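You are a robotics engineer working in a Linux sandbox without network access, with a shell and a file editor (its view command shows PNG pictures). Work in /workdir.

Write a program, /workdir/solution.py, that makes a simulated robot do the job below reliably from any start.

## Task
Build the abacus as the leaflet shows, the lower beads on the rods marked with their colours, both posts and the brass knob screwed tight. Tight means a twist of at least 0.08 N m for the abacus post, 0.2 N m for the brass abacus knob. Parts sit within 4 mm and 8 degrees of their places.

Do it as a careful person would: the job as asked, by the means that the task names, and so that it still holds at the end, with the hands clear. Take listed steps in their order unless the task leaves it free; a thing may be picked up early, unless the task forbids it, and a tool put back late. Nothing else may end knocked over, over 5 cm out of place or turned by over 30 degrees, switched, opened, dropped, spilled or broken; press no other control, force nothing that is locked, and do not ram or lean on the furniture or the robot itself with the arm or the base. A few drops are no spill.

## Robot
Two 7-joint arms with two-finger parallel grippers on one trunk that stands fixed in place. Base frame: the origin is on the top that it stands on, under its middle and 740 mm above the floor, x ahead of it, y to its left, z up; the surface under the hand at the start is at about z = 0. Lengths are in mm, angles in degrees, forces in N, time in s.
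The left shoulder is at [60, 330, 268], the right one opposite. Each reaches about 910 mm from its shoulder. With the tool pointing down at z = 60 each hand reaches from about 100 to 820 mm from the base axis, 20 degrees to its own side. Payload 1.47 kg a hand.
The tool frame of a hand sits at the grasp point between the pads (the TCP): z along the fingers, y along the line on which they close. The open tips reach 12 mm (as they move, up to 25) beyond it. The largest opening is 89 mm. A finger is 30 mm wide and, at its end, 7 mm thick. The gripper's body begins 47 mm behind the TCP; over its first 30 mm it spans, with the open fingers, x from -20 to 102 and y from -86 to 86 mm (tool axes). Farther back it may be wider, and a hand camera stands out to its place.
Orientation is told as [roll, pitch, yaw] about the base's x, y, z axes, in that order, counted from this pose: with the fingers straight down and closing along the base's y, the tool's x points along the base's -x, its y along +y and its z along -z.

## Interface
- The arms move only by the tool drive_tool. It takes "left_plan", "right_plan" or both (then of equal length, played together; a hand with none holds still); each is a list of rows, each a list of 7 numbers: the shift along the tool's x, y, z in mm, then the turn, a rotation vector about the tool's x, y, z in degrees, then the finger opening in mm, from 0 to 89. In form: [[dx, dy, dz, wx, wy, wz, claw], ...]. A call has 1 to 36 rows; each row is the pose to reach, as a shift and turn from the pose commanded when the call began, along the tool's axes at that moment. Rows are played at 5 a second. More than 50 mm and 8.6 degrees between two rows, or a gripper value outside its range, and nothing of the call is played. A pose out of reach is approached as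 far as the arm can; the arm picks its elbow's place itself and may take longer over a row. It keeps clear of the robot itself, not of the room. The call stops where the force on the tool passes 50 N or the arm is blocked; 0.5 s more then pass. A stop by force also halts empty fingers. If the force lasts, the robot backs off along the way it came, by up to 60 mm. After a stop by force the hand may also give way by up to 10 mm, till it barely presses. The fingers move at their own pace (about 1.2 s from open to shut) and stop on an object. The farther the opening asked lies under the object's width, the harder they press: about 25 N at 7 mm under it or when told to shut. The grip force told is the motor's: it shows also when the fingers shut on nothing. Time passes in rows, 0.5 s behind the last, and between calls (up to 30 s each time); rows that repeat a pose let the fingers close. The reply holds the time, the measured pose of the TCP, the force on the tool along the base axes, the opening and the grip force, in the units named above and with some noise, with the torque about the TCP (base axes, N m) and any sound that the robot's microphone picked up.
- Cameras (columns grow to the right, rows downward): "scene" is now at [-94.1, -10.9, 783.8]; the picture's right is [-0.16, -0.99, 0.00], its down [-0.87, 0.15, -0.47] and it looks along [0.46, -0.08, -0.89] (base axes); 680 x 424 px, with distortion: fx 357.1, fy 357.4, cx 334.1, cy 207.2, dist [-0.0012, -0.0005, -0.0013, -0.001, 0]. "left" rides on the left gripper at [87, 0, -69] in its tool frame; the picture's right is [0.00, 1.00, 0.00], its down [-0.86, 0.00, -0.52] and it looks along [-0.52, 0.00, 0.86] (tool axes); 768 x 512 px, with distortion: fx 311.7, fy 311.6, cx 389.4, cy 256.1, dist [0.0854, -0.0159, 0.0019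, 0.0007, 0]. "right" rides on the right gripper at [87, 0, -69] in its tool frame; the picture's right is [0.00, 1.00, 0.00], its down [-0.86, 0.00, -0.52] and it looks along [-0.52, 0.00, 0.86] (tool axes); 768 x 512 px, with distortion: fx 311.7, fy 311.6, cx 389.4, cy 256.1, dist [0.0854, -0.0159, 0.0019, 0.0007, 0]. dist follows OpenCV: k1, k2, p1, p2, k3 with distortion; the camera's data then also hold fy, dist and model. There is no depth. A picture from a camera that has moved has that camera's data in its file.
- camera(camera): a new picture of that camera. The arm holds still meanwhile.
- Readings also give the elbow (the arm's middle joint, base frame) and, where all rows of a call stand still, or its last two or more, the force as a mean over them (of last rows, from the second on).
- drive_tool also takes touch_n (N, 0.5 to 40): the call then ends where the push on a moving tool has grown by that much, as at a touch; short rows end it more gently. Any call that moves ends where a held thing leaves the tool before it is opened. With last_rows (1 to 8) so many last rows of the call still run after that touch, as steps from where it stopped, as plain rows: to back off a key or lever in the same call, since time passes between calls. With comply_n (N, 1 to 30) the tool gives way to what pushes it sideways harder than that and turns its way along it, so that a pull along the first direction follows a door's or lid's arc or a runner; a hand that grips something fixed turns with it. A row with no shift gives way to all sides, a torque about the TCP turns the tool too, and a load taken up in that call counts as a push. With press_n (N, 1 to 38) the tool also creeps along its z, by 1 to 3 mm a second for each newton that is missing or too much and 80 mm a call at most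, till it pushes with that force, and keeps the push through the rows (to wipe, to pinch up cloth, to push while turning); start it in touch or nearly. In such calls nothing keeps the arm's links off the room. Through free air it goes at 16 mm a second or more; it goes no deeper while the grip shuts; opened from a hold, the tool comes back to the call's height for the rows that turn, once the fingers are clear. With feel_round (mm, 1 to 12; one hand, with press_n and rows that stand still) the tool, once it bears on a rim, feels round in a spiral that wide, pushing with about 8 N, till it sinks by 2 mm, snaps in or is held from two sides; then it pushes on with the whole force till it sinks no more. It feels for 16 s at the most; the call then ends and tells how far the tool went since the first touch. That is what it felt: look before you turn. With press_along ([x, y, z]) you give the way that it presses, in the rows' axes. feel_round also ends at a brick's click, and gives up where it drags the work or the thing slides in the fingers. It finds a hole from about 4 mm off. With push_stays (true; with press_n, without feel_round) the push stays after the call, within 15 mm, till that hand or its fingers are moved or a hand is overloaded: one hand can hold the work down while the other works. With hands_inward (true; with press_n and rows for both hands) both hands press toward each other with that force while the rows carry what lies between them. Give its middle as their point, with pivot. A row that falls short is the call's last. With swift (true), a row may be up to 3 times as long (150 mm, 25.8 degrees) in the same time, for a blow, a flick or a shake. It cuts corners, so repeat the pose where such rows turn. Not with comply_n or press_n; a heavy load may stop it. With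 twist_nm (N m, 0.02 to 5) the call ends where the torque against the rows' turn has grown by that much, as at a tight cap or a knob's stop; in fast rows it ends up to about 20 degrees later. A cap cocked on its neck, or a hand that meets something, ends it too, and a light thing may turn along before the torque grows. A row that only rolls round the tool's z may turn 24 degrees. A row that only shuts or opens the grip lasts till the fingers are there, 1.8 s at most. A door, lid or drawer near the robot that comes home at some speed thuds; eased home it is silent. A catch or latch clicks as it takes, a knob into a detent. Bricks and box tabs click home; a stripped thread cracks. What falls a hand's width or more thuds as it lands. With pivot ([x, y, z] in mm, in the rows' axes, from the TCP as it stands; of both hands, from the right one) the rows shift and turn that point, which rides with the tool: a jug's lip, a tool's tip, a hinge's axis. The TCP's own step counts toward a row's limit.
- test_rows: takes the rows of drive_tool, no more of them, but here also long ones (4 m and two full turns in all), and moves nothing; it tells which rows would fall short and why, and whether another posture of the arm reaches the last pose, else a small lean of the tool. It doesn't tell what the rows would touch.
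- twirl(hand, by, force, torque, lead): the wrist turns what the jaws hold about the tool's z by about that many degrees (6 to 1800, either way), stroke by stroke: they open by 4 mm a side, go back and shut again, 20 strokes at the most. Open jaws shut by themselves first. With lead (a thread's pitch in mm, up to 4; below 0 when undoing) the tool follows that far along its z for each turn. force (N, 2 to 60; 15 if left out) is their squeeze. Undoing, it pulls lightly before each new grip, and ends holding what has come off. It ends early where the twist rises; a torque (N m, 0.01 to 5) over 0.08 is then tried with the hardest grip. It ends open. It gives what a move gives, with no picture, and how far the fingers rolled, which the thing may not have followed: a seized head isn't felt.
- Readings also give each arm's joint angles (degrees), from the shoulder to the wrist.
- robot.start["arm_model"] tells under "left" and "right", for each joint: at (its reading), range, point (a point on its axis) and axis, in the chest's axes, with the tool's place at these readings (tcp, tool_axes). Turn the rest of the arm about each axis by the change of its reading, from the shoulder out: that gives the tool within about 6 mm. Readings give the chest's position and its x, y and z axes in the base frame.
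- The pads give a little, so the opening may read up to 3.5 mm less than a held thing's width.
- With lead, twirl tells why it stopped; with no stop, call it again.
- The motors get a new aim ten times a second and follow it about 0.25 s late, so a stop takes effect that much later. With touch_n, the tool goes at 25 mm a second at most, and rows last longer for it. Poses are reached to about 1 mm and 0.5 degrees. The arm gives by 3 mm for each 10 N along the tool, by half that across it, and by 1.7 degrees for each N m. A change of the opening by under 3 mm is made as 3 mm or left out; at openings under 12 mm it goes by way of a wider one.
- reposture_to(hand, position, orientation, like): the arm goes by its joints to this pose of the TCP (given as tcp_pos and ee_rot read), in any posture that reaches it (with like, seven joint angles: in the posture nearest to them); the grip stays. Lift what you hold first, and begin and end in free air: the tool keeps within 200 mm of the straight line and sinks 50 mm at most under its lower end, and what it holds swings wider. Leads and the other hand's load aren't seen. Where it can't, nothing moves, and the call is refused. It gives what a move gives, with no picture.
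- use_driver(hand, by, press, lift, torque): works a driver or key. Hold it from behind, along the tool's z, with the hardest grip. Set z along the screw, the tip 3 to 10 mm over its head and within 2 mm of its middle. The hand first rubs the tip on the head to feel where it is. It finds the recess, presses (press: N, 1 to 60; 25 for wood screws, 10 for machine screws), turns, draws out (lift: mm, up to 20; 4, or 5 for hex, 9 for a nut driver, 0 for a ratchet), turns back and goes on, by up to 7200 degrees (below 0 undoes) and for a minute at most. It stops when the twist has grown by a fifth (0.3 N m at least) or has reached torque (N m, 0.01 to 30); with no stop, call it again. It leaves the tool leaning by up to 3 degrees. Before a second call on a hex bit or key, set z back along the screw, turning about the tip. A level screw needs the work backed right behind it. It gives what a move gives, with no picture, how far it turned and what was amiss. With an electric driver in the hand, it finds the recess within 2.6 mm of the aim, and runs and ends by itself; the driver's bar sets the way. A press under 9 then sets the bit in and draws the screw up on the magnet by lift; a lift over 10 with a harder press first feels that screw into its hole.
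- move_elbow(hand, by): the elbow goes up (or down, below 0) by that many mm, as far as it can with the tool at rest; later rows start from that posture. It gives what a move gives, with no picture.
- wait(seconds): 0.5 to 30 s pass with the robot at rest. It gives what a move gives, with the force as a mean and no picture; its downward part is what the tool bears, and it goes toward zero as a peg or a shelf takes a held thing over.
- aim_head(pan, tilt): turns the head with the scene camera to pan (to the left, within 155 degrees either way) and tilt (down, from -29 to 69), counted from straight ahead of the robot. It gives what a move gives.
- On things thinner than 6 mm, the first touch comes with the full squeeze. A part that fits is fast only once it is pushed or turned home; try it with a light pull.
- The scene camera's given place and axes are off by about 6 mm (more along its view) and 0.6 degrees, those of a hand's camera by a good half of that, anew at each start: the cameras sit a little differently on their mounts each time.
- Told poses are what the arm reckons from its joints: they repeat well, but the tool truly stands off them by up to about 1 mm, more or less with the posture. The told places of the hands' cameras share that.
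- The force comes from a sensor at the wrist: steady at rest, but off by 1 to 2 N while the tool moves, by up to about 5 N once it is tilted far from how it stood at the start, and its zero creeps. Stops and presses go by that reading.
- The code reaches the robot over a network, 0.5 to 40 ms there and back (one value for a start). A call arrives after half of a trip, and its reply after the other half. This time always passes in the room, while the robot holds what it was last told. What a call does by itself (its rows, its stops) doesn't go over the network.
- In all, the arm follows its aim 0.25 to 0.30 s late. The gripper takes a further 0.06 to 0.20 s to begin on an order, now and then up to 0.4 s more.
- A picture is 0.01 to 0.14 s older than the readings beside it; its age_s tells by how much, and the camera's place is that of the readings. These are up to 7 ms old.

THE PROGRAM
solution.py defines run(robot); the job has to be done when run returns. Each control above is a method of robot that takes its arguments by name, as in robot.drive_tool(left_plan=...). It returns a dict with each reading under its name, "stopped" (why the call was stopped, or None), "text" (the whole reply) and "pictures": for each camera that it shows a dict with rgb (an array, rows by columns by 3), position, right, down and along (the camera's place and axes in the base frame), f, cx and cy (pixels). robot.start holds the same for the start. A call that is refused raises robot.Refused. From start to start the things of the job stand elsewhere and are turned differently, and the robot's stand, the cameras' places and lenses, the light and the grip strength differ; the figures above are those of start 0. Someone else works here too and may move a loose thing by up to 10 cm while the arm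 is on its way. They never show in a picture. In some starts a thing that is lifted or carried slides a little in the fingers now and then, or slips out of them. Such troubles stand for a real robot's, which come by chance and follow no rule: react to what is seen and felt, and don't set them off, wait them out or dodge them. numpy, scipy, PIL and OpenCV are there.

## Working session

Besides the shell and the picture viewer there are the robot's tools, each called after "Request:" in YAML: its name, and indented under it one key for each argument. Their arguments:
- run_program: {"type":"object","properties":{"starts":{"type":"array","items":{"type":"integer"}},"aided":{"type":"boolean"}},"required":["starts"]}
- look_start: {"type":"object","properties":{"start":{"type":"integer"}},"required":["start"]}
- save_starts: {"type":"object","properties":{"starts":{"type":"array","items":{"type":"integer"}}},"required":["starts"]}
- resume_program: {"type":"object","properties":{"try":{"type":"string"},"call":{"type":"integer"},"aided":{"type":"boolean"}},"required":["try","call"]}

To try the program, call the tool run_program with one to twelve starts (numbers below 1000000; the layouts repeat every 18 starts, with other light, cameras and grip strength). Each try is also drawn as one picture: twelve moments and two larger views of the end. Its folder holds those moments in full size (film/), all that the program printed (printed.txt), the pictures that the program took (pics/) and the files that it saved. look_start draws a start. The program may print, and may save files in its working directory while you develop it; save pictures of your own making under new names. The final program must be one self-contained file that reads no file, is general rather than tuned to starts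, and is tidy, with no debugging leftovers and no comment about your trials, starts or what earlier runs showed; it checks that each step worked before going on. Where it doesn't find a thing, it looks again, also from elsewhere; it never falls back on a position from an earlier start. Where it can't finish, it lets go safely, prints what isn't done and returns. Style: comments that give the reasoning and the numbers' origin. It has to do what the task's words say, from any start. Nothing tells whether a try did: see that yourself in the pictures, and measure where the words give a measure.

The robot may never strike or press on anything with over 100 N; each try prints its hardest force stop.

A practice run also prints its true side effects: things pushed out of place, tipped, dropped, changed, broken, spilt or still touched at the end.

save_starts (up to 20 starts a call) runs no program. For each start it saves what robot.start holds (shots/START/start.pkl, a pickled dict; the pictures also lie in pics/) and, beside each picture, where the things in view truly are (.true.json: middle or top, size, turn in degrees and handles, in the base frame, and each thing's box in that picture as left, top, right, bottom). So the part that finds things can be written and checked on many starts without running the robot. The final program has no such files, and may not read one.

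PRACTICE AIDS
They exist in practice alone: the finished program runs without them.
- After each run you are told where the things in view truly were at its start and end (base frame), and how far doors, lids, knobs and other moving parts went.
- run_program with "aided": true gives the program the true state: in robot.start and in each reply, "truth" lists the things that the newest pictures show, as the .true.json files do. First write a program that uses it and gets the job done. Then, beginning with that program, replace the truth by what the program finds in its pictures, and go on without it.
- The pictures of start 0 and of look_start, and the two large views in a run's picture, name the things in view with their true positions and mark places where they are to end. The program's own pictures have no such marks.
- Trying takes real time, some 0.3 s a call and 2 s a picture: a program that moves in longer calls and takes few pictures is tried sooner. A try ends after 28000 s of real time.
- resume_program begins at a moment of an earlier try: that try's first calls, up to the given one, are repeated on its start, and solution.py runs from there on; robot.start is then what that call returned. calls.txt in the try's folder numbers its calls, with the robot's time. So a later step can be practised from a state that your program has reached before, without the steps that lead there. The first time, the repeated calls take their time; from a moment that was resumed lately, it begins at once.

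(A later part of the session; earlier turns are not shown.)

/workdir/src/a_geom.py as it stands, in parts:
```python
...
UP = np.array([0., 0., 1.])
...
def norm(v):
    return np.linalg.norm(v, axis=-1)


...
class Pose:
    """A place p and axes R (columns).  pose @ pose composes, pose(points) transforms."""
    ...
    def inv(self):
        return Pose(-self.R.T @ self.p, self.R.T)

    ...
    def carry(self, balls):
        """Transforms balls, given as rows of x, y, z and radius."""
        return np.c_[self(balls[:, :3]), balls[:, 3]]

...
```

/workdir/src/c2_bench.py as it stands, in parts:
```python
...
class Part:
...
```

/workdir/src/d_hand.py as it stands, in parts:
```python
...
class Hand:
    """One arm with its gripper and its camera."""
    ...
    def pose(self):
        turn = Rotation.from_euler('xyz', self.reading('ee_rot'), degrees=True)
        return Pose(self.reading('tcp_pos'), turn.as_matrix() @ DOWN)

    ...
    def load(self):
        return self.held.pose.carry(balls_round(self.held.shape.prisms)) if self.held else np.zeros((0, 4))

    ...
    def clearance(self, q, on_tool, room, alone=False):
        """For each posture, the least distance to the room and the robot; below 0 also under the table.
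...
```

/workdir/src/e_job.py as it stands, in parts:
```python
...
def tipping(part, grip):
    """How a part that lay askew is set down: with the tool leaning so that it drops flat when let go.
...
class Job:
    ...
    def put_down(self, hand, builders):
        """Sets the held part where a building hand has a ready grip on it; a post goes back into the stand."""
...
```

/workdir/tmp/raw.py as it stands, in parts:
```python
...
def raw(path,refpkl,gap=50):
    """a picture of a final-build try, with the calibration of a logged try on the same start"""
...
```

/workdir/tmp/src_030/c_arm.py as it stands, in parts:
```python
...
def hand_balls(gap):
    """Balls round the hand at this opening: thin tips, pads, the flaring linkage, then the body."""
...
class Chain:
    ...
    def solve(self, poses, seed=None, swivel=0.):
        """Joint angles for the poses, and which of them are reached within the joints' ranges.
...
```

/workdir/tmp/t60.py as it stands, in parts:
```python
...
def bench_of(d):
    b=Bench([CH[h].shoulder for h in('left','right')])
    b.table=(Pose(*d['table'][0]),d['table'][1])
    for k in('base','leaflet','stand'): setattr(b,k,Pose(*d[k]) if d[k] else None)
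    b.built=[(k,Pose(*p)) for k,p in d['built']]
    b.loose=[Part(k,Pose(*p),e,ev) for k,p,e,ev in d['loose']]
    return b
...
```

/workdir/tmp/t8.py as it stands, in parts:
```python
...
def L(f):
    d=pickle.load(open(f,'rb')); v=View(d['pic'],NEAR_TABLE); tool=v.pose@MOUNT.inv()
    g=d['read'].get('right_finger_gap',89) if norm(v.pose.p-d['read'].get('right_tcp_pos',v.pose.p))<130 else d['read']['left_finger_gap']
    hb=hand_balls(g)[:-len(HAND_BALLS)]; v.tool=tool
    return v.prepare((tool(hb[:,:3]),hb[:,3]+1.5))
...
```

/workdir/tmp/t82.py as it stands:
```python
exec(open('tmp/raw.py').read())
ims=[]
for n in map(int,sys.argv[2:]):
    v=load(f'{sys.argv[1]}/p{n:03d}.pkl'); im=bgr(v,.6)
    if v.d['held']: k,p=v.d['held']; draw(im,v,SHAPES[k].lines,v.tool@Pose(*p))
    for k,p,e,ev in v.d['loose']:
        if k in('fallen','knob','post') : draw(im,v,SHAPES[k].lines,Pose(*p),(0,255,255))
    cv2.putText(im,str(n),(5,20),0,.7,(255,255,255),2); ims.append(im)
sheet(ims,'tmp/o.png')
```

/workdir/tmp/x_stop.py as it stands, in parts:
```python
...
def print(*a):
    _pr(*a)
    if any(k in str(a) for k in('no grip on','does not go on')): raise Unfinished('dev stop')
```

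```bash
cd /workdir; cat src/c2_bench.py; cat tmp/t85.py
```

```text
# ------------------------------------------------------------------------- what stands where

class Part:
    def __init__(self, kind, pose, error=1., evidence=0.):
        self.kind, self.shape, self.pose = kind, SHAPES[kind], pose
        self.error, self.evidence = error, evidence
        self.votes = Counter({kind: evidence / error})      # what the views took it for; sharp ones count more

    @property
    def upright(self):
        """Its pose in the axes in which it is mounted."""
        return self.pose @ FALLEN if self.kind == 'fallen' else self.pose

    @property
    def attitude(self):
        """What decides its grips: its kind, unless it has come to rest otherwise than flat."""
        if self.shape.long:
            return self.kind if self.pose.tilt < 45 else 'on edge'
        return self.kind if self.pose.tilt < 12 else 'askew' if self.pose.tilt < 170 else 'upturned'

    @property
    def level(self):
        """The axes in which it is gripped.  A round part that leans does so about their y."""
        if self.shape.long and self.attitude == self.kind:
            return self.pose
        x, y, z = self.pose(10 * UP)
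        yaws = {'askew': np.degrees(np.arctan2(*self.pose.R[1::-1, 2])), 'on edge': self.pose.yaw}
        return flat(x, y, yaws.get(self.attitude, 0), max(z - 10, 0))

    def distance(self, other):
        return norm((self.level.p - other.level.p)[:2])

    def is_like(self, other):
        """Whether one could be taken for the other: gloss turns the black rail as white as the beam."""
        return self.shape.tone == other.shape.tone or {self.kind, other.kind} == set(BARS)


def find_sheet(views, sheet, tone, xs, ys, band):
    """The place of a large flat rectangle, by the tone just inside and just outside its rim."""
    own, half, _ = sheet
    a = np.arange(0, 2 * np.pi, .1)
    way = np.zeros((len(a), 3))
    way[:, half > 1] = np.clip(1.5 * np.stack([np.cos(a), np.sin(a)], 1), -1, 1)
    grid = np.stack(np.meshgrid(xs, ys, [0.]), -1).reshape(-1, 1, 3)
    score = 0
    for view in views:
        inner, outer = (view.project(grid + own(way * (half + k * band))) for k in (-1, 1))
        contrast = view.sample(view.tones[tone], inner) - view.sample(view.tones[tone], outer)
        score = score + (contrast * view.sample(view.free, inner) * view.sample(view.free, outer)).mean(1)
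    if score.max() < .15 * len(views):
        return None
    return fit([(corners(sheet), tone)], Pose(grid[score.argmax(), 0]), views, [20, 20, 0, 0, 0, 2], 8)[0]


class Bench:
    """The room and the parts, as last seen."""

    def __init__(self, shoulders):
        self.shoulders = shoulders
        self.table = NEAR_TABLE
        self.leaflet = self.base = self.stand = None
        self.loose = []         # parts on the table or in the stand
        self.built = []         # (kind, pose in the base's axes) of what is mounted
        self.mirages = []       # parts that a closer look did not bear out
        self.lost = set()       # kinds of which a part may have fallen

    def find_room(self, views):
        """Finds the table's top and the leaflet; returns whether both were seen."""
        top = find_sheet(views, block(*2 * TABLE_HALF, 0, 0), 'top',
                         np.arange(100, 520, 12), np.arange(-400, 400, 12), 25)
        if top is not None:
            self.table = top, TABLE_HALF
        leaflet = find_sheet(views, LEAFLET, 'white', np.arange(300, 800, 8), np.arange(-500, 500, 8), 12)
        self.leaflet = leaflet or self.leaflet
        return top is not None and leaflet is not None

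    def trunk(self, margin):
        solids = Solids().add(Pose(), MAST, margin)
        for shoulder in self.shoulders:
            solids.add(flat(*shoulder[:2]), COLUMN, margin)
        return solids

    def furniture(self, margin):
        solids = Solids()
        if self.leaflet is not None:
            own, half, _ = LEAFLET      # thickened backward, to take in its rear flap
            solids.add(self.leaflet, [(own @ Pose([50, 0, 0]), half + [50, 0, 0], 0.)], margin + 6)
        if self.stand is not None:
            solids.add(self.stand, [block(112, 42, 0, 20)], margin / 3)
        return solids

    def walls(self):
        """The panelling stands close behind the table; at the sides there is a gap of about 100."""
        if self.table is NEAR_TABLE:
            return Solids()
        pose, (x, y) = self.table
        return Solids().add(pose, [block(400, 4000, -50, 2000, x=x + 200)]
                            + [block(4000, 400, -50, 2000, y=side * (y + 285)) for side in (-1, 1)], 10)

    def abacus(self, margin):
        solids = Solids()
        if self.base is not None:
            solids.add(self.base, BASE_PRISMS, margin)
            for kind, seat in self.built:
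                solids.add(self.base @ seat, SHAPES[kind].prisms, margin)
        return solids

    def obstacles(self, but=None, wide=0.):
        """All that the arm must clear in the room; wide adds to the margins of what is tall."""
        solids = Solids(self.furniture(8 + wide).items + self.walls().items + self.abacus(3 + wide).items)
        for part in self.loose:
            if part is not but:
                solids.add(part.pose, part.shape.prisms, 1 + min(part.error, 4) + wide * (part.kind == 'post'))
        return solids

    def extent(self):
        return self.table[0].p[:2], self.table[1]

    def on_table(self, point, inset=0.):
        pose, half = self.table
        return (np.abs(pose.inv()(point)[..., :2]) < half - inset).all(-1)

    def fit_base(self, view, pose, reach):
        """The base's pose from one view, starting nearby, and how well that view bears it out."""
        view = view.behind((kind, pose @ seat) for kind, seat in self.built)
        caught, support, _ = fit(PLATE_PIECES, pose, [view], ON_TABLE, reach)
        bars = [[(seat(piece), None) for piece, _ in SHAPES[kind].lines] for kind, seat in self.built if kind in BARS]
        pose, whole = best_fit(sum(bars, PLATE_PIECES + ROD_PIECES), (caught, pose), [view], ON_TABLE, 3)
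        if self.base is None:       # only the labels tell its ends apart
            return pose, (support + fit(PLATE_PIECES[1:], pose, [view], np.zeros(6), 2)[1]) / 2
        if bars:                    # the upper one hides much of the rest, so it counts for half
            support = max(support, (whole + fit(bars[-1], pose, [view], np.zeros(6), 2)[1]) / 2)
        return pose, max(support, whole)

    def find_base(self, view):
        """Follows the base in a view, or searches the table for it; returns whether it was seen."""
        best = self.fit_base(view, self.base, 9) if self.base else (None, 0.)
        enough = best[1] + .1       # a new place must fit clearly better than the old one
        if best[1] < .8:            # even if it was pushed along its length, much of its outline still fits
            for _, pose in scan(view, 'black', (220, 90, 12, [12]), *self.extent(), 6, range(0, 180, 9), .2)[:3]:
                if self.on_table(pose.p) and self.trunk(0).distance(pose.p[None])[0] > 30:
                    for shift, turn in itertools.product((0, -9, 9), (0, 180)):
                        start = pose @ flat(shift, 0, turn)
                        if best[1] < .8 and (self.base is None or self.base.near(start, 200, 90)):
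                            found = self.fit_base(view, start, 9)
                            best = found if found[1] > max(best[1], enough) else best
        # A coarse view that only confirms the base leaves its finer measurement alone.
        if best[1] > .45 and not (self.base and view.error > 1 and self.base.near(best[0], view.error + 3, 4)):
            self.base = best[0]
        return best[1] > .45

    def label_colours(self, views):
        """Which colour is marked before each rod."""
        spots = np.stack(np.meshgrid(np.linspace(-15, 15, 7), np.linspace(-8, 8, 5), [0.]), -1).reshape(-1, 3)

        def shown(label, colour):
            return sum(v.sample(v.tones[colour], v.project((self.base @ label[0])(spots))[None]).mean() for v in views)
        return max(itertools.permutations(COLOURS[:3]), key=lambda order: sum(map(shown, LABELS, order)))

    def is_propped(self, kind, pose):
        """Whether something lies under a long part, where that is raised off the table."""
        props = Solids(self.abacus(0).items + self.furniture(0).items)
        for part in self.loose:
            if part.kind != kind:
                props.add(part.pose, part.shape.prisms, 0)
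        underside = pose(np.outer(np.linspace(-90, 90, 37), [1, 0, 0]))
        return props.distance(underside[underside[:, 2] > 8]).min(initial=99) < 10

    def fit_part(self, view, kind, start, scale):
        """A loose part's pose and support.  scale: mm per pixel."""
        shape, reach = SHAPES[kind], max(3, (14 if kind == 'post' else 7) / scale)
        if start.tilt > 1:
            return TUMBLES[kind].refit(start, view, reach)
        start = start.moved(POST_IN_STAND * UP * (kind == 'post'))
        pose, support = shape.fit(start, [view], ON_TABLE[:5] + [6 * shape.long], reach)
        if kind == 'post' or ('post' if kind == 'fallen' else kind) not in self.lost:
            return pose, support
        if kind == 'knob' and view.shows_hole(pose(KNOB_HEIGHT * UP)):
            return pose @ Pose(KNOB_HEIGHT * UP, rot(y=180)), support
        fits = [(askew, better) for askew, better in TUMBLES[kind].fits(start, view, reach)
                if better > max(.65, support + TUMBLES[kind].margin)
                and (not shape.long or askew.tilt > 45 or self.is_propped(kind, askew))]
        return max(fits, key=lambda pair: pair[1], default=(pose, support))

    def detect(self, view, kinds, centre, span, target=None):
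        """The loose parts in a view, from a coarse scan that an outline fit then has to bear out."""
        screens = Solids(self.trunk(0).items + self.furniture(0).items + self.abacus(2).items[:2]
                         + self.abacus(2).items[len(BASE_PRISMS):])
        plate = Solids(self.abacus(12).items[:1])       # no part's middle comes so near to it on the table
        found = []
        for kind in kinds:
            shape, fell = SHAPES[kind], kind in self.lost - {'post'}
            long = shape.long
            starts = scan(view, shape.tone, shape.stencil, centre, span, 4.5 if long else 3,
                          range(0, 180, 6) if long else (0,), .3)[:10]
            if target is not None and target.kind == kind:      # gloss may hide it from the scan
                shifts = (0, -6, 6) if kind == 'post' else (0,)
                starts += [(.75, flat(*target.level.p[:2] + shift, target.pose.yaw))
                           for shift in itertools.product(shifts, shifts)]
            if kind == 'fallen':        # the scan does not tell its ends apart
                starts = [(.7, pose @ flat(shift, 0, turn)) for score, pose in starts if score > .6
                          for shift in (0, -8, 8, -20, 20, -35, 35) for turn in (0, 180)]
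            if target is not None and target.kind == kind and 1 < target.pose.tilt < 170:
                scores = [score for score, pose in starts if norm(pose.p - target.level.p) < 30]
                starts.append((max(scores, default=.7), target.pose))
            for score, pose in starts:
                middle = pose.p + np.mean(shape.stencil[3]) * UP
                way = middle - view.pose.p
                steep = -way[2] / norm(way)
                if steep < .33 or not self.on_table(pose.p, 30 if long else 10):
                    continue
                # What has fallen may lie on the base's plate, nearer to the camera.
                rise = (fell and plate.distance(middle[None])[0] < 0) * PLATE_TOP * way / way[2]
                if screens.hide(view.pose.p, middle + rise):
                    continue
                scale = norm(way) / view.focal[0]
                pose, support = self.fit_part(view, kind, pose.moved(rise), scale)
                if fell and screens.distance(pose([[0, 0, shape.stencil[3][0]]]))[0] < 4:
                    continue
                # Any long dark edge fits a lying post, and a label half fits a bead, so these need more support.
                doubtful = kind == 'fallen' and not (target and target.pose.near(pose, 8, 4))
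                enough = 1.5 if rise.any() else 1.35 if kind in BARS else 1.15
                if support > (.68 if doubtful else .5) and support + score > enough:
                    support -= TUMBLES[kind].margin if long and pose.tilt > 1 else 0    # flat fits from other starts
                    found.append(Part(kind, pose, view.error + scale / steep, support + score - 1))
        # One thing can pass for several of its tone; the best supported reading explains the others.
        parts = []
        for part in sorted(found, key=lambda part: -part.evidence):
            rivals = Solids()
            for other in parts:
                if other.is_like(part):
                    rivals.add(other.pose, other.shape.prisms, 1)
            middle = part.pose.p + np.mean(part.shape.stencil[3]) * UP
            if not rivals.hide(view.pose.p, middle) and rivals.distance(part.pose.p[None])[0] > 5:
                parts.append(part)
        return parts

    def observe(self, view, kinds, around=None, target=None):
        """Brings the loose parts up to date from a view; returns those that it shows."""
        shown = []
        for part in self.detect(view, kinds, *(self.extent() if around is None else (around[:2], (190, 190))), target):
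            old = min((x for x in self.loose if x not in shown and x.is_like(part)),
                      key=part.distance, default=None)
            apart = part.distance(old) if old else np.inf
            if old is None or apart > 14 + part.error + old.error:
                if sum(x.is_like(part) and x.distance(part) < 30 for x in self.mirages) < 2:
                    self.loose.append(part)
                    shown.append(part)
                continue
            old.votes += part.votes
            sharper = part.error < 1.3 * old.error or apart > 2 * (part.error + old.error)
            if max(old.votes, key=old.votes.get) == part.kind and (sharper or part.kind != old.kind):
                old.kind, old.shape, old.pose, old.error = part.kind, part.shape, part.pose, part.error
            old.evidence += part.evidence
            shown.append(old)
        # A part is gone where its place shows bare table.
        for part in [x for x in self.loose if x not in shown and view.error < 6]:
            spots = np.array([(x, y, z) for x in (-5, 0, 5) for y in (-5, 0, 5) for z in part.shape.stencil[3]])
            bare = view.free * view.tones['top'] * (view.cover < 0)
            if view.sample(bare, view.project(part.pose(spots))[None]).mean() > .75:
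                self.loose.remove(part)
        for a, b in itertools.combinations([x.pose.p for x in self.loose if x.kind == 'post' and x.evidence > .5], 2):
            if abs(norm(a - b) - 60) < 8:       # the stand's holes are 60 apart
                self.stand = flat(*(a + b)[:2] / 2, np.degrees(np.arctan2(*(a - b)[1::-1])))
        return shown
exec(open('tmp/raw.py').read())
v=load('runs/032_start4/p030.pkl'); b=bench_of(v.d)
class R: pass
rig=R(); rig.bench=b; rig.readings=dict(v.d['read']); rig.hands=[Hand(rig,s,CH[s]) for s in('left','right')]
h=rig.hands[1]; part=min(b.loose,key=lambda x:norm(x.pose.p-[475,-379,13])); b.loose.remove(part)
goal=h.pose@Pose(60*UP); rig.readings['right_finger_gap']=28.4
h.held=Part('knob',tipping(part,goal)[1]); print(h.held.pose.p,h.load(),h.q)
room=b.obstacles(wide=15).add(Pose(), [block(4000, 4000, 0, 25)], 10)
print('here',h.clearance(h.q,h.bulk(),room))
for nm,g in(('park',PARK),('look',LOOKOUT),('prev',np.array([-26., 33, -6, 68, 19, 107, 31]))):
    try: print(nm,h.route(g,[]))
    except Setback as e: print(nm,e)
print(h.clearance(h.q+np.outer(np.linspace(0,1,15),np.array([-26., 33, -6, 68, 19, 107, 31])-h.q),h.bulk(),room))
(p,),(Rr,)=h.chain.tool_at(h.q); q,ok=h.chain.solve([Pose(p+r*UP,Rr) for r in(60,130,260)],h.q); print(q,ok,h.clearance(q,h.bulk(),room))
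job=Job.__new__(Job); job.rig=rig; job.bench=b; job.hands=rig.hands; job.refused=[]
def go(pose,seed,but=None):
    q=h.chain.solve([pose],seed)[0][0]; print('goal',pose.p,q)
    for st in(h.q,LOOKOUT):
        rig.readings['right_joint angles']=st
        try: print(h.route(q,[]))
        except Setback as e: print(e)
    print(h.clearance(q,h.bulk(),room), h.clearance(q+np.outer(np.linspace(0,1,15),LOOKOUT-q),h.bulk(),room))
    raise SystemExit
h.go=go; job.put_down(h,[h])
```

```bash
cd /workdir; cat dev/logwrap.py; cat tmp/raw.py; cat tmp/t60.py; tail -25 runs/033_start13/log.txt | cut -c1-220; ls runs/033_start13/*.pkl | tail -3
```

```text
# ================= development logging (not part of the final program)
import pickle as _pk, time as _time, traceback as _tb, builtins as _bi, os as _os
np.set_printoptions(suppress=True, precision=1, linewidth=220)
_F = None; _N = [0, 0]; _T0 = _time.time(); _RIG = []
def L(*a):
    global _F
    if _F is None: _F = open('log.txt', 'w')
    _bi.print(f"{_RIG[0].readings['clock']:7.1f}" if _RIG else '', *a, file=_F, flush=True)
def print(*a):
    L('PRINT', *a); _bi.print(round(_RIG[0].readings['clock']) if _RIG else 0, *[str(x)[:110] for x in a])
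def _ps(p): return 'None' if p is None else f"{np.round(p.p,1)}{np.round(Rotation.from_matrix(p.R).as_euler('xyz',degrees=True),1)}"
_call = Rig.call
def _call2(self, control, **kw):
    if not _RIG: _RIG.append(self)
    try: s = _call(self, control, **kw)
    except Refusal as e:
        L('REFUSED', control, kw.get('hand'), np.round(kw.get('like', [0])), e); raise
    r = self.readings
    if control == 'wait': return s
    h = kw.get('hand') or ('left' if 'left_plan' in kw else 'right')
    L(f"  {control[:6]}{'*' if 'touch_n' in kw else ' '} {h[0]} {r[h+'_tcp_pos']} {r[h+'_ee_rot']} g{r[h+'_finger_gap']} F{r[h+'_force']} q{np.round(r[h+'_joint angles']).astype(int).tolist()}",
      {k: r[k] for k in ('heard', 'fingers rolled', 'strokes') if r.get(k)} or '', ('STOP ' + s[:150]) if s else '', f"twist {kw['twist_nm']}" if 'twist_nm' in kw else '',
      ('OFFLIKE ' + str(np.round(kw['like']))) if 'like' in kw and np.abs(np.array(kw['like']) - r[h+'_joint angles']).max() > 20 else '')
    return s
Rig.call = _call2
_pic = Rig.picture
def _pic2(self, hand=None):
    got = {}; cam = self.robot.camera
    class Spy:
        def __getattr__(s, n, r=self.robot):
            if n != 'camera': return getattr(r, n)
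            def f(**k): got.update(cam(**k)); return got
            return f
    real = self.robot; self.robot = Spy()
    try: v = _pic(self, hand)
    finally: self.robot = real
    _N[0] += 1; name = hand.side if hand else 'scene'; b = self.bench; pp = lambda p: None if p is None else (p.p, p.R)
    pic = dict(got['pictures'][name]); pic['png'] = cv2.imencode('.png', pic.pop('rgb'))[1]
    _pk.dump({'pic': pic, 'cam': name, 'read': {k: x for k, x in self.readings.items() if k not in ('pictures', 'truth')}, 'truth': got.get('truth'),
              'mount': pp(hand.mount) if hand else None, 'error': v.error, 'table': (pp(b.table[0]), b.table[1]), 'base': pp(b.base), 'leaflet': pp(b.leaflet), 'stand': pp(b.stand),
              'built': [(k, pp(p)) for k, p in b.built], 'loose': [(x.kind, pp(x.pose), x.error, x.evidence) for x in b.loose],
              'held': (hand.held.kind, pp(hand.held.pose)) if hand and hand.held else None, 'by': _tb.extract_stack()[-2].name}, open(f'p{_N[0]:03d}.pkl', 'wb'))
    L(f'  PIC {_N[0]} {name} {_tb.extract_stack()[-2].name}')
    return v
Rig.picture = _pic2
_fit = fit
def fit(pieces, pose, views, free, reach=6, mount=None):
    r = _fit(pieces, pose, views, free, reach, mount); by = _tb.extract_stack(limit=2)[0].name
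    if by == 'fit': by = _tb.extract_stack(limit=3)[0].name
    if by == '<genexpr>' and _tb.extract_stack(limit=3)[0].name == 'is_seated': L(f'    seatfit {r[1]:.2f}')
    if by in ('calibrate', 'sight'): L(f'    fit {by} sup {r[1]:.2f} step {pose.step_to(r[0])}', r[2] if mount else '')
    return r
def _trace(cls, name, show):
    f = getattr(cls, name)
    def g(self, *a, **k):
        t = _time.process_time()
        r = f(self, *a, **k); L(f'{name}:', show(self, a, r), f'({_time.process_time()-t:.1f}s)'); return r
    setattr(cls, name, g)
_trace(Bench, 'find_room', lambda s, a, r: f'{r} {_ps(s.table[0])} {_ps(s.leaflet)}')
_trace(Bench, 'find_base', lambda s, a, r: f'{r} {_ps(s.base)}')
_trace(Bench, 'fit_base', lambda s, a, r: f'{r[1]:.2f}')
_trace(Bench, 'observe', lambda s, a, r: f'{len(r)} shown of {len(s.loose)}')
_trace(Job, 'survey', lambda s, a, r: [(x.kind, *np.round(x.pose.p[:2]).astype(int).tolist(), round(float(x.evidence), 1)) for x in s.bench.loose])
_trace(Job, 'best_grip', lambda s, a, r: r[0] and f'{r[0].kind} {_ps(r[0].pose)} ev {r[0].evidence:.1f} {r[1].hand.side} cost {r[1].cost:.0f} len {r[1].length} {_ps(Pose(r[1].goal.p, r[1].goal.R @ DOWN))}')
_trace(Job, 'measure', lambda s, a, r: f'{r} held {_ps(Pose(a[0].held.pose.p, a[0].held.pose.R @ DOWN))}')
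_trace(Job, 'insert', lambda s, a, r: f'{a[1]} at {_ps(s.bench.base.inv() @ a[0].pose @ a[0].held.upright)}')
_trace(Job, 'mount', lambda s, a, r: f'DONE {a[0]} {a[1].p} real {_time.time()-_T0:.0f}')
_trace(Job, 'is_seated', lambda s, a, r: r)
_trace(Job, 'clinch', lambda s, a, r: r)
_run = run
def run(robot):
    tr = robot.test_rows
    class Spy:
        def __getattr__(s, n):
            if n != 'test_rows': return getattr(robot, n)
            def f(**k):
                r = tr(**k); L('  test_rows', r['text'][:300]); return r
            return f
    try: _run(Spy())
    except Exception: L(_tb.format_exc()); _bi.print(_tb.format_exc()[-900:])
import sys; __name__='x'
exec(open('tmp/t60.py').read())
import json
def raw(path,refpkl,gap=50):
    """a picture of a final-build try, with the calibration of a logged try on the same start"""
    pic=json.load(open(path+'.json')); pic['rgb']=cv2.imread(path+'.png')[:,:,::-1].copy(); side=path.split('_')[-1]
    for f in sorted(glob.glob(refpkl+'/p*.pkl'))[::-1]:
        d=pickle.load(open(f,'rb'))
        if d['cam']==side: break
    ref=load(f); P=lambda p:Pose(p['position'],orthonormal([p[k] for k in('right','down','along')]).T)
    table=(Pose(*d['table'][0]),d['table'][1])
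    if side=='scene': v=View(pic,table,np.zeros((1,4))); v.tool=None
    else:
        tool=P(pic)@(ref.tool.inv()@P(d['pic'])).inv()
        v=View(pic,table,tool.carry(hand_balls(gap)[:-len(HAND_BALLS)])+[0,0,0,1.5],tool@Pose(*d['mount']),.5); v.tool=tool
    v.rgb=pic['rgb'].astype(np.float32); v.d=d
    return v
def crop(v,p,items,r=45,s=5):
    c=v.project(np.array([p]))[0].astype(int).clip([r,r],np.array(v.rgb.shape[1::-1])-r); o=c-r
    im=cv2.resize(bgr(v,.6)[o[1]:o[1]+2*r,o[0]:o[0]+2*r],None,fx=s,fy=s,interpolation=cv2.INTER_CUBIC)
    for pieces,pose in items: draw(im,v,pieces,pose,(255,0,255),s,o)
    return im
exec(open('tmp/dv.py').read())
def bench_of(d):
    b=Bench([CH[h].shoulder for h in('left','right')])
    b.table=(Pose(*d['table'][0]),d['table'][1])
    for k in('base','leaflet','stand'): setattr(b,k,Pose(*d[k]) if d[k] else None)
    b.built=[(k,Pose(*p)) for k,p in d['built']]
    b.loose=[Part(k,Pose(*p),e,ev) for k,p,e,ev in d['loose']]
    return b
def ps(p): return f"{p.p[0]:.1f},{p.p[1]:.1f},{p.yaw:.1f}"
if __name__=='__main__':
  for a in sys.argv[1:]:
    run,n=a.split(':'); r,k=run.split('/')
    v=load(f'runs/{r}_start{k}/p{int(n):03d}.pkl'); b=bench_of(v.d)
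    fb=b.fit_base
    def spy(view,pose,reach):
        r=fb(view,pose,reach); print('   ',ps(pose),'->',ps(r[0]),f'{r[1]:.2f}'); return r
    b.fit_base=spy
    print(a,v.error,'before',ps(b.base) if b.base else None); print('  ',b.find_base(v),ps(b.base))
  481.1   drive_  l [173.7, 88.3, 269.8] [0.1, -15.3, -131.5] g49.6 F[-0.5, -0.3, 0.2] q[60, -47, -6, 150, 11, 73, 102]    
  482.1   PIC 40 left pick
  482.1 observe: 7 shown of 23 (5.0s)
  482.1 best_grip: green [140.8  52.8  17.8][ 81.4  80.4 -48.6] ev 2.0 left cost 43 len 240.0 [132.   42.4  37.6][   0.   -15.  -130.1] (3.9s)
  492.0   drive_  l [174.2, 87.9, 270.0] [-0.2, -15.3, -131.3] g49.6 F[-0.5, -0.3, 0.2] q[60, -47, -6, 150, 11, 74, 102]    
  493.6   drive_  l [141.8, 53.7, 96.3] [-0.4, -14.8, -130.1] g49.6 F[-0.4, -0.2, 0.5] q[69, -27, -2, 169, 23, 34, 98]    
  494.6   PIC 41 left pick
  494.6 observe: 7 shown of 23 (4.0s)
  494.6 best_grip: green [143.3  54.9  17.4][ 45.3  84.1 -84.8] ev 2.3 left cost 41 len 240.0 [134.6  44.6  37.7][   0.   -15.  -130.2] (3.7s)
  494.6   test_rows every row is in reach
  505.4   drive_* l [134.7, 45.0, 37.6] [-0.3, -14.9, -130.1] g49.6 F[-0.3, 0.0, 0.0] q[79, -10, -5, 168, 40, 18, 86]    
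  506.8   drive_  l [134.8, 44.9, 37.9] [-0.2, -14.9, -130.1] g35.8 F[-0.5, -0.4, 0.2] q[79, -10, -5, 168, 40, 18, 86]    
  508.8   drive_  l [174.8, 92.0, 268.4] [-0.3, -14.9, -130.0] g35.8 F[-0.5, -0.5, 0.3] q[60, -48, -6, 151, 10, 74, 103]    
  508.8 PRINT Trying again: no room to put the green part down
  508.8 PRINT Trying again: no room to put the green part down
  508.8 PRINT Trying again: no room to put the green part down
  508.8 PRINT Trying again: no room to put the green part down
  508.8 PRINT Trying again: no room to put the green part down
  508.8 PRINT Trying again: no room to put the green part down
  508.8 PRINT Trying again: no room to put the green part down
  508.8 PRINT Trying again: no room to put the green part down
  508.8 PRINT Trying again: no room to put the green part down
  508.8 PRINT Stopped: the green part defies every attempt. Not mounted: green, green, green, knob.
  514.9   repost  l [438.8, 130.0, 711.6] [55.8, 26.7, -140.1] g35.8 F[-0.8, -0.4, 0.2] q[28, -29, -2, 93, 6, 57, 51]    
  516.9   repost  l [326.0, 329.7, 1083.0] [-179.5, 65.1, 0.6] g35.8 F[-0.8, 0.0, -0.3] q[1, -9, 0, 33, -1, 41, 0]    
runs/033_start13/p039.pkl
runs/033_start13/p040.pkl
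runs/033_start13/p041.pkl
```

```bash
cd /workdir; grep -n -m30 -E "Trying|Stopped|DROP|drop" runs/033_start1/log.txt | cut -c1-200; ls runs/033_start1/*.pkl | tail -3; cat runs/033_start1/printed.txt | tail
```

```text
88:   90.6 PRINT Trying again: DEV DROP tilt True
114:  122.6 PRINT Trying again: DEV DROP tilt True
170:  204.9 PRINT Trying again: stopped in row 12 (left hand): the held thing left the tool; the commanded pose is now the measured one
206:  251.2 PRINT Trying again: no room to put the knob part down
219:  265.9 PRINT Trying again: no room to put the knob part down
232:  280.5 PRINT Trying again: no room to put the knob part down
245:  296.0 PRINT Trying again: no room to put the knob part down
258:  310.6 PRINT Trying again: no room to put the knob part down
271:  325.7 PRINT Trying again: no room to put the knob part down
272:  325.7 PRINT Stopped: the knob part defies every attempt. Not mounted: knob.
runs/033_start1/p055.pkl
runs/033_start1/p056.pkl
runs/033_start1/p057.pkl
187 grasp askew 90 [383  84   4] pic 24
205 Trying again: stopped in row 12 (left hand): the held thing left the tool; the commanded pose is now the measured one
226 grasp askew 90 [457 458   4] pic 29
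251 Trying again: no room to put the knob part down
266 Trying again: no room to put the knob part down
280 Trying again: no room to put the knob part down
296 Trying again: no room to put the knob part down
311 Trying again: no room to put the knob part down
326 Trying again: no room to put the knob part down
326 Stopped: the knob part defies every attempt. Not mounted: knob.
```

```bash
cd /workdir; cat > tmp/t90.py <<'E'
exec(open('tmp/raw.py').read())
import copy
def setup(path,kind,side,gap):
    v=load(path); b=bench_of(v.d)
    class R: pass
    rig=R(); rig.bench=b; rig.readings=dict(v.d['read']); rig.hands=[Hand(rig,s,CH[s]) for s in('left','right')]
    h=rig.hands[side]; 
    job=Job.__new__(Job); job.rig=rig; job.bench=b; job.hands=rig.hands; job.refused=[]; job.todo=[(kind,None)]
    return v,b,rig,h,job
v,b,rig,h,job=setup('runs/033_start13/p041.pkl','green',0,35.8)
part=min(b.loose,key=lambda x:norm(x.pose.p-[143,55,17])); b.loose.remove(part)
goal=h.pose@Pose(60*UP); rig.readings['left_finger_gap']=35.8
t,held=tipping(part,goal); h.held=Part('green',held); print(t,held.p,(held.inv()).R.round(2))
opened=hand_balls(h.held.shape.width+10); print((held.inv().carry(opened)@[0,0,1,-1.2]).min(), (held.inv().carry(opened)@[0,0,1,-1]).min())
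ap=h.approaches
def spy(goals,costs,on_tool,room,*a,**k):
    r=ap(goals,costs,on_tool,room,*a,**k)
    q,ok=h.chain.solve(goals); c=h.clearance(q,on_tool,room,True)
    print(len(goals),'reach',ok.sum(),'clear',(c[ok]>0).sum(),np.sort(c[ok])[::-1][:8],'ways',len(r))
    return r
h.approaches=spy
def go(*a): print('GO',a[0].p); raise SystemExit
h.go=go
try: job.put_down(h,[h])
except Setback as e: print(e)
E
python3 tmp/t90.py; sed -n 186,222p runs/033_start1/log.txt | cut -c1-200; cat src/c_arm.py
```

```text
25 [-7.3   0.41 28.38] [[-0.53  0.   -0.85]
 [ 0.    1.    0.  ]
 [ 0.85  0.   -0.53]]
-3.269518028682042 -2.529518028682042
96 reach 85 clear 84 [92.54 92.53 92.52 90.43 87.83 86.85 84.61 84.61] ways 80
96 reach 7 clear 5 [ 57.78  26.53  21.25  21.15   0.94 -34.59 -40.84] ways 0
no room to put the green part down
  225.4   drive_  l [471.2, 455.6, 91.2] [-0.3, -14.8, 165.4] g40.7 F[0.0, -0.4, 0.4] q[-14, 13, 0, 123, -8, 57, -23]    
  226.4   PIC 29 left pick
  226.4 observe: 4 shown of 20 (1.5s)
  226.4 best_grip: knob [447.6 461.   13.7][15.9 90.   0. ] ev 1.5 left cost 33 len 240.0 [453.8 459.2  33.2][  0.  -15.  164.1] (0.6s)
  226.4   test_rows every row is in reach
  231.8   drive_* l [453.6, 459.4, 33.6] [-0.2, -14.9, 164.1] g40.7 F[-0.2, -0.5, -0.2] q[-14, 18, -1, 128, -10, 47, -23]    
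  233.2   drive_  l [453.7, 459.3, 33.7] [-0.2, -14.9, 164.1] g26.6 F[-0.2, -0.4, 0.1] q[-14, 18, -1, 128, -10, 47, -23]    
  235.2   drive_  l [513.8, 441.9, 265.2] [-0.2, -14.9, 164.1] g26.6 F[0.1, -0.2, -0.9] q[-11, 9, 1, 98, -7, 86, -25]    
  239.8   repost  l [499.7, 256.4, 153.1] [0.3, 57.9, -89.6] g26.6 F[-0.2, -0.2, -1.0] q[23, 24, 11, 110, -48, 90, 145]    
  240.8   PIC 30 left put_down
  240.8 observe: 3 shown of 20 (1.2s)
  243.2   drive_  l [460.2, 255.9, 152.7] [0.3, 57.8, -89.7] g26.6 F[-0.1, -0.4, -1.1] q[24, 19, 12, 117, -46, 90, 147]    
  244.2   PIC 31 left put_down
  244.2 observe: 5 shown of 21 (1.3s)
  246.8   drive_  l [540.5, 256.7, 153.0] [0.1, 57.9, -89.6] g26.6 F[-0.4, -0.3, -0.8] q[23, 30, 9, 101, -50, 91, 141]    
  247.8   PIC 32 left put_down
  247.8 observe: 4 shown of 21 (1.0s)
  250.2   drive_  l [459.4, 256.8, 152.8] [-0.1, 57.9, -90.2] g26.6 F[-0.3, -0.3, -1.1] q[25, 18, 11, 118, -46, 89, 147]    
  251.2   PIC 33 left put_down
  251.2 observe: 5 shown of 20 (1.4s)
  251.2 PRINT Trying again: no room to put the knob part down
  254.0   drive_  l [540.9, 255.5, 152.4] [-0.1, 57.9, -90.1] g26.6 F[-0.3, -0.9, -1.0] q[22, 30, 10, 101, -50, 92, 141]    
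  255.0   PIC 34 left put_down
  255.0 observe: 4 shown of 21 (1.1s)
  257.5   drive_  l [459.1, 257.1, 152.5] [-0.1, 57.9, -90.2] g26.6 F[-0.2, -0.1, -1.0] q[24, 19, 12, 118, -47, 90, 147]    
  258.5   PIC 35 left put_down
  258.5 observe: 6 shown of 21 (1.4s)
  261.3   drive_  l [540.8, 256.9, 152.5] [-0.2, 57.9, -90.1] g26.6 F[-0.6, -0.3, -1.4] q[23, 30, 9, 101, -50, 91, 141]    
  262.3   PIC 36 left put_down
  262.3 observe: 4 shown of 21 (1.1s)
  264.8   drive_  l [459.6, 256.9, 152.9] [-0.1, 57.9, -90.2] g26.6 F[0.1, -0.8, -1.1] q[24, 18, 12, 118, -46, 90, 147]    
  265.9   PIC 37 left put_down
  265.9 observe: 6 shown of 21 (1.5s)
  265.9 PRINT Trying again: no room to put the knob part down
  268.8   drive_  l [540.3, 256.6, 152.8] [0.0, 58.3, -89.9] g26.6 F[-0.2, -0.6, -1.1] q[24, 30, 8, 101, -50, 91, 141]    
  269.8   PIC 38 left put_down
  269.8 observe: 4 shown of 21 (1.2s)
# -------------------------------------------------------------------------------------- arms

# Balls (x ahead, y inward, z up from the shoulder, radius) round the links of the upright arm,
# by the joint that they follow.  The link lengths are those of arm_model, the girths from pictures.
LINK_BALLS = {
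    1: [(0, 0, 0, 62), (0, 62, 0, 62), (0, 68, 70, 55), (0, 60, 135, 58), (0, 0, 140, 58), (0, 0, 210, 52)],
    2: [(52, 40, 293, 62), (52, -40, 293, 62)],
    3: [(-25, 0, 380, 58), (-25, 0, 450, 52), (-25, 0, 520, 52), (-25, 0, 580, 52)],
    5: [(-25, 25, 635, 50), (-25, -25, 635, 50), (-101, 0, 625, 48), (-101, 0, 670, 44)],
}
UPPER_ARM = 8           # so many of these balls belong to the upper arm

# Balls in the tool's axes round the gripper's body, the box on its back, its camera and its flange.
HAND_BALLS = np.array(
    [(x, y, -61, 15) for x in (-13, 13) for y in (-38, -13, 13, 38)]
    + [(0, y, z, r) for y in (-22, 22) for z, r in ((-80, 33), (-108, 36), (-135, 39))]
    + [(-42, y, z, 17) for y in (-8, 8) for z in (-93, -112)]
    + [(92, 0, -68, 21), (92, 0, -92, 22), (60, 0, -115, 18), (0, 0, -175, 52)], float)

# The head's mast: foot, neck, plate, and the pole that leans back from the plate.
MAST = [drum(96, 0, 55), drum(70, 55, 100), block(184, 56, 98, 112, x=-18),
        (Pose([-66, 0, 462], rot(y=-8.1)), np.array([22., 22., 362.]), 0.)]
COLUMN = [drum(128, 0, 16), drum(108, 0, 268), block(50, 50, 10, 70, x=-70)]
TRUNK_MARGIN = 3
SHUNNED = [drum(108, 48, 268)]      # the robot itself keeps its hands 28 from this much of a column

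PARK = np.array([0., -10, 0, 35, 0, 40, 0])         # upright, out of the other arm's way
LOOKOUT = np.array([0., -25, 0, 85, 0, 120, 0])     # the hand points down from 550 above the table


def tip_reach(gap):
    """How far the finger tips stand beyond the TCP: 25 when nearly shut, 12 when wide open."""
    return 25 - 13 * (max(gap - 20, 0) / 69) ** 2


def hand_balls(gap):
    """Balls round the hand at this opening: thin tips, pads, the flaring linkage, then the body."""
    tip, y, knuckle = tip_reach(gap), gap / 2, 40 + .37 * gap
    finger = [(x, y + 3.6, tip - z, 3.7) for x in np.linspace(-11.5, 11.5, 5) for z in (3.7, 9)]
    finger += [(x, y + 6.5, tip - z, 7) for x in (-9, 0, 9) for z in (17, 26, 35, 44)]
    finger += [(0, *at, 15) for at in np.linspace((y + 14, tip - 50), (knuckle, -50), 3)]
    return np.vstack([finger, np.array(finger) * [1, -1, 1, 1], HAND_BALLS])


class Chain:
    """The kinematics of one arm, for many postures at once."""

    def __init__(self, model, chest):
        self.limits = np.array(model['range'], float)
        self.points = np.array(model['point']) + chest
        self.axes = np.array(model['axis']) / norm(model['axis'])[:, None]
        self.tool = Pose(np.array(model['tcp']) + chest, orthonormal(model['tool_axes']).T)
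        # Restate the model for the posture with all joints at zero.
        Rs, ts = self.links(-np.array(model['at'], float))
        self.points = np.einsum('jab,jb->ja', Rs[0], self.points) + ts[0]
        self.axes = np.einsum('jab,jb->ja', Rs[0], self.axes)
        self.tool = Pose(ts[0, 6], Rs[0, 6]) @ self.tool
        self.shoulder = self.points[1]
        inward = np.array([1, -np.sign(self.shoulder[1]), 1])
        self.joint_of = np.array([j for j, balls in LINK_BALLS.items() for _ in balls])
        balls = np.vstack(list(LINK_BALLS.values())).astype(float)
        self.centres, self.radii = self.shoulder + balls[:, :3] * inward, balls[:, 3]

    def links(self, q):
        q = np.atleast_2d(q)
        R, t, Rs, ts = np.tile(np.eye(3), (len(q), 1, 1)), np.zeros((len(q), 3)), [], []
        for j in range(7):
            hinge = R @ self.points[j] + t
            R = R @ Rotation.from_rotvec(np.radians(q[:, j, None]) * self.axes[j]).as_matrix()
            t = hinge - R @ self.points[j]
            Rs.append(R)
            ts.append(t)
        return np.stack(Rs, 1), np.stack(ts, 1)

    def tool_at(self, q):
        Rs, ts = self.links(q)
        return Rs[:, 6] @ self.tool.p + ts[:, 6], Rs[:, 6] @ self.tool.R

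    def balls(self, q, on_tool):
        """Centres (postures x balls x 3) and radii of the links' balls, then of those on the tool."""
        Rs, ts = self.links(q)
        arm = np.einsum('nkab,kb->nka', Rs[:, self.joint_of], self.centres) + ts[:, self.joint_of]
        hand = np.einsum('nab,kb->nka', Rs[:, 6], self.tool(on_tool[:, :3])) + ts[:, 6, None]
        return np.hstack([arm, hand]), np.r_[self.radii, on_tool[:, 3]]

    def solve(self, poses, seed=None, swivel=0.):
        """Joint angles for the poses, and which of them are reached within the joints' ranges.

        From a seed all joints move as little as they can, as the robot's own do on a straight line.
        Without one the third is held, so that the elbow stands above the line to the hand or swivelled.
        """
        p, R = np.array([x.p for x in poses]), np.array([x.R for x in poses])
        if seed is None:
            wrist = p - 247 * R[:, :, 2] - self.shoulder
            q = np.tile([0., 10, swivel, 110, 0, 60, 0], (len(p), 1))
            q[:, 0] = np.degrees(np.arctan2(wrist[:, 1], wrist[:, 0])) * self.axes[0, 2] - swivel
            left = self.tool_at(q)[1].transpose(0, 2, 1) @ R
            q[:, 6] = np.degrees(np.arctan2(left[:, 1, 0], left[:, 0, 0])) * self.axes[6, 2]
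        else:
            q = np.array(np.broadcast_to(seed, (len(p), 7)))
        for _ in range(25):     # damped least squares; 300 mm weigh as much as a radian
            Rs, ts = self.links(q)
            tcp = Rs[:, 6] @ self.tool.p + ts[:, 6]
            turn = Rotation.from_matrix(R @ (Rs[:, 6] @ self.tool.R).transpose(0, 2, 1)).as_rotvec()
            error = np.hstack([(p - tcp) / 300, turn])
            if np.abs(error).max() < 1e-4:
                break
            axes = np.einsum('njab,jb->nja', Rs, self.axes)
            levers = tcp[:, None] - np.einsum('njab,jb->nja', Rs, self.points) - ts
            J = np.concatenate([np.cross(axes, levers) / 300, axes], 2)
            J[:, 2] *= seed is not None
            step = (J @ np.linalg.solve(J.transpose(0, 2, 1) @ J + 2e-3 * np.eye(6), error[..., None]))[..., 0]
            q += np.degrees(step / np.maximum(1, np.abs(step).max(1, keepdims=True) / .5))
        if seed is None:
            q[:, ::2] = (q[:, ::2] + 180) % 360 - 180
        # Near the last joint's stops the arm starts to swing its elbow aside, and a nearly
        # straight elbow leaves no room for corrections.
        spare = np.minimum(q - self.limits[:, 0], self.limits[:, 1] - q)
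        return q, (np.abs(error).max(1) < 2e-3) & (spare > [5, 5, 5, 3, 5, 5, 18]).all(1) & (q[:, 3] > 30)
```

```bash
cd /workdir; python3 tmp/t82.py runs/033_start1 30 31 32 33 2>&1 | tail -8; grep -n "def behind" -A14 src/b_vision.py; grep -n "class Solids" -A48 src/a_geom.py
```

```text
33:    def behind(self, parts):
34-        """The same view, knowing that these parts (kind, pose) hide what lies lower than they do."""
35-        view = copy.copy(self)
36-        for kind, pose in parts:
37-            for points in (pose(corners(prism)) for prism in SHAPES[kind].prisms):
38-                hull = cv2.convexHull(self.project(points).astype(np.int32))
39-                layer = cv2.fillConvexPoly(np.full_like(self.cover, -1e3), hull, points[:, 2].min() + 2)
40-                view.cover = np.maximum(view.cover, cv2.dilate(layer, np.ones((7, 7), np.uint8)))
41-        return view
42-
43-    def table_colour(self, pose, half):
44-        rays = self.rays(self.grid)
45-        ground = self.pose.p + rays * (self.pose.p[2] / np.maximum(-rays[..., 2:], 1e-3))
46-        wood = self.sample(self.soft, self.grid)
47-        on_table = (np.abs(pose.inv()(ground)[..., :2]) < half).all(-1) & (self.sample(self.free, self.grid) > .9)
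123:class Solids:
124-    """Prisms to keep clear of, each with the margin that it asks for."""
125-
126-    def __init__(self, items=()):
127-        self.items = list(items)
128-
129-    def add(self, pose, prisms, margin):
130-        self.items += [(pose @ own, half, r, margin) for own, half, r in prisms]
131-        return self
132-
133-    def distance(self, points):
134-        """Distance of each point to the nearest prism, less its margin."""
135-        points = np.asarray(points, np.float32)
136-        best = np.full(points.shape[:-1], 1e3, np.float32)
137-        for pose, half, r, margin in self.items:
138-            local = np.abs((points - pose.p.astype(np.float32)) @ pose.R.astype(np.float32))
139-            near = (local < half + margin + 120).all(-1)     # no ball of the robot is this large
140-            if near.any():
141-                local = local[near]
142-                d = np.stack([rim_distance(local[:, :2], half[:2], r), local[:, 2] - half[2]], -1)
143-                d = norm(np.maximum(d, 0)) + np.minimum(d.max(-1), 0) - margin
144-                best[near] = np.minimum(best[near], d)
145-        return best
146-
147-    def hide(self, eye, point):
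148-        """Whether the line of sight from the eye to the point meets a prism."""
149-        return self.distance(np.linspace(point, eye, int(norm(eye - point) / 4) + 2)).min() < 0
150-
```

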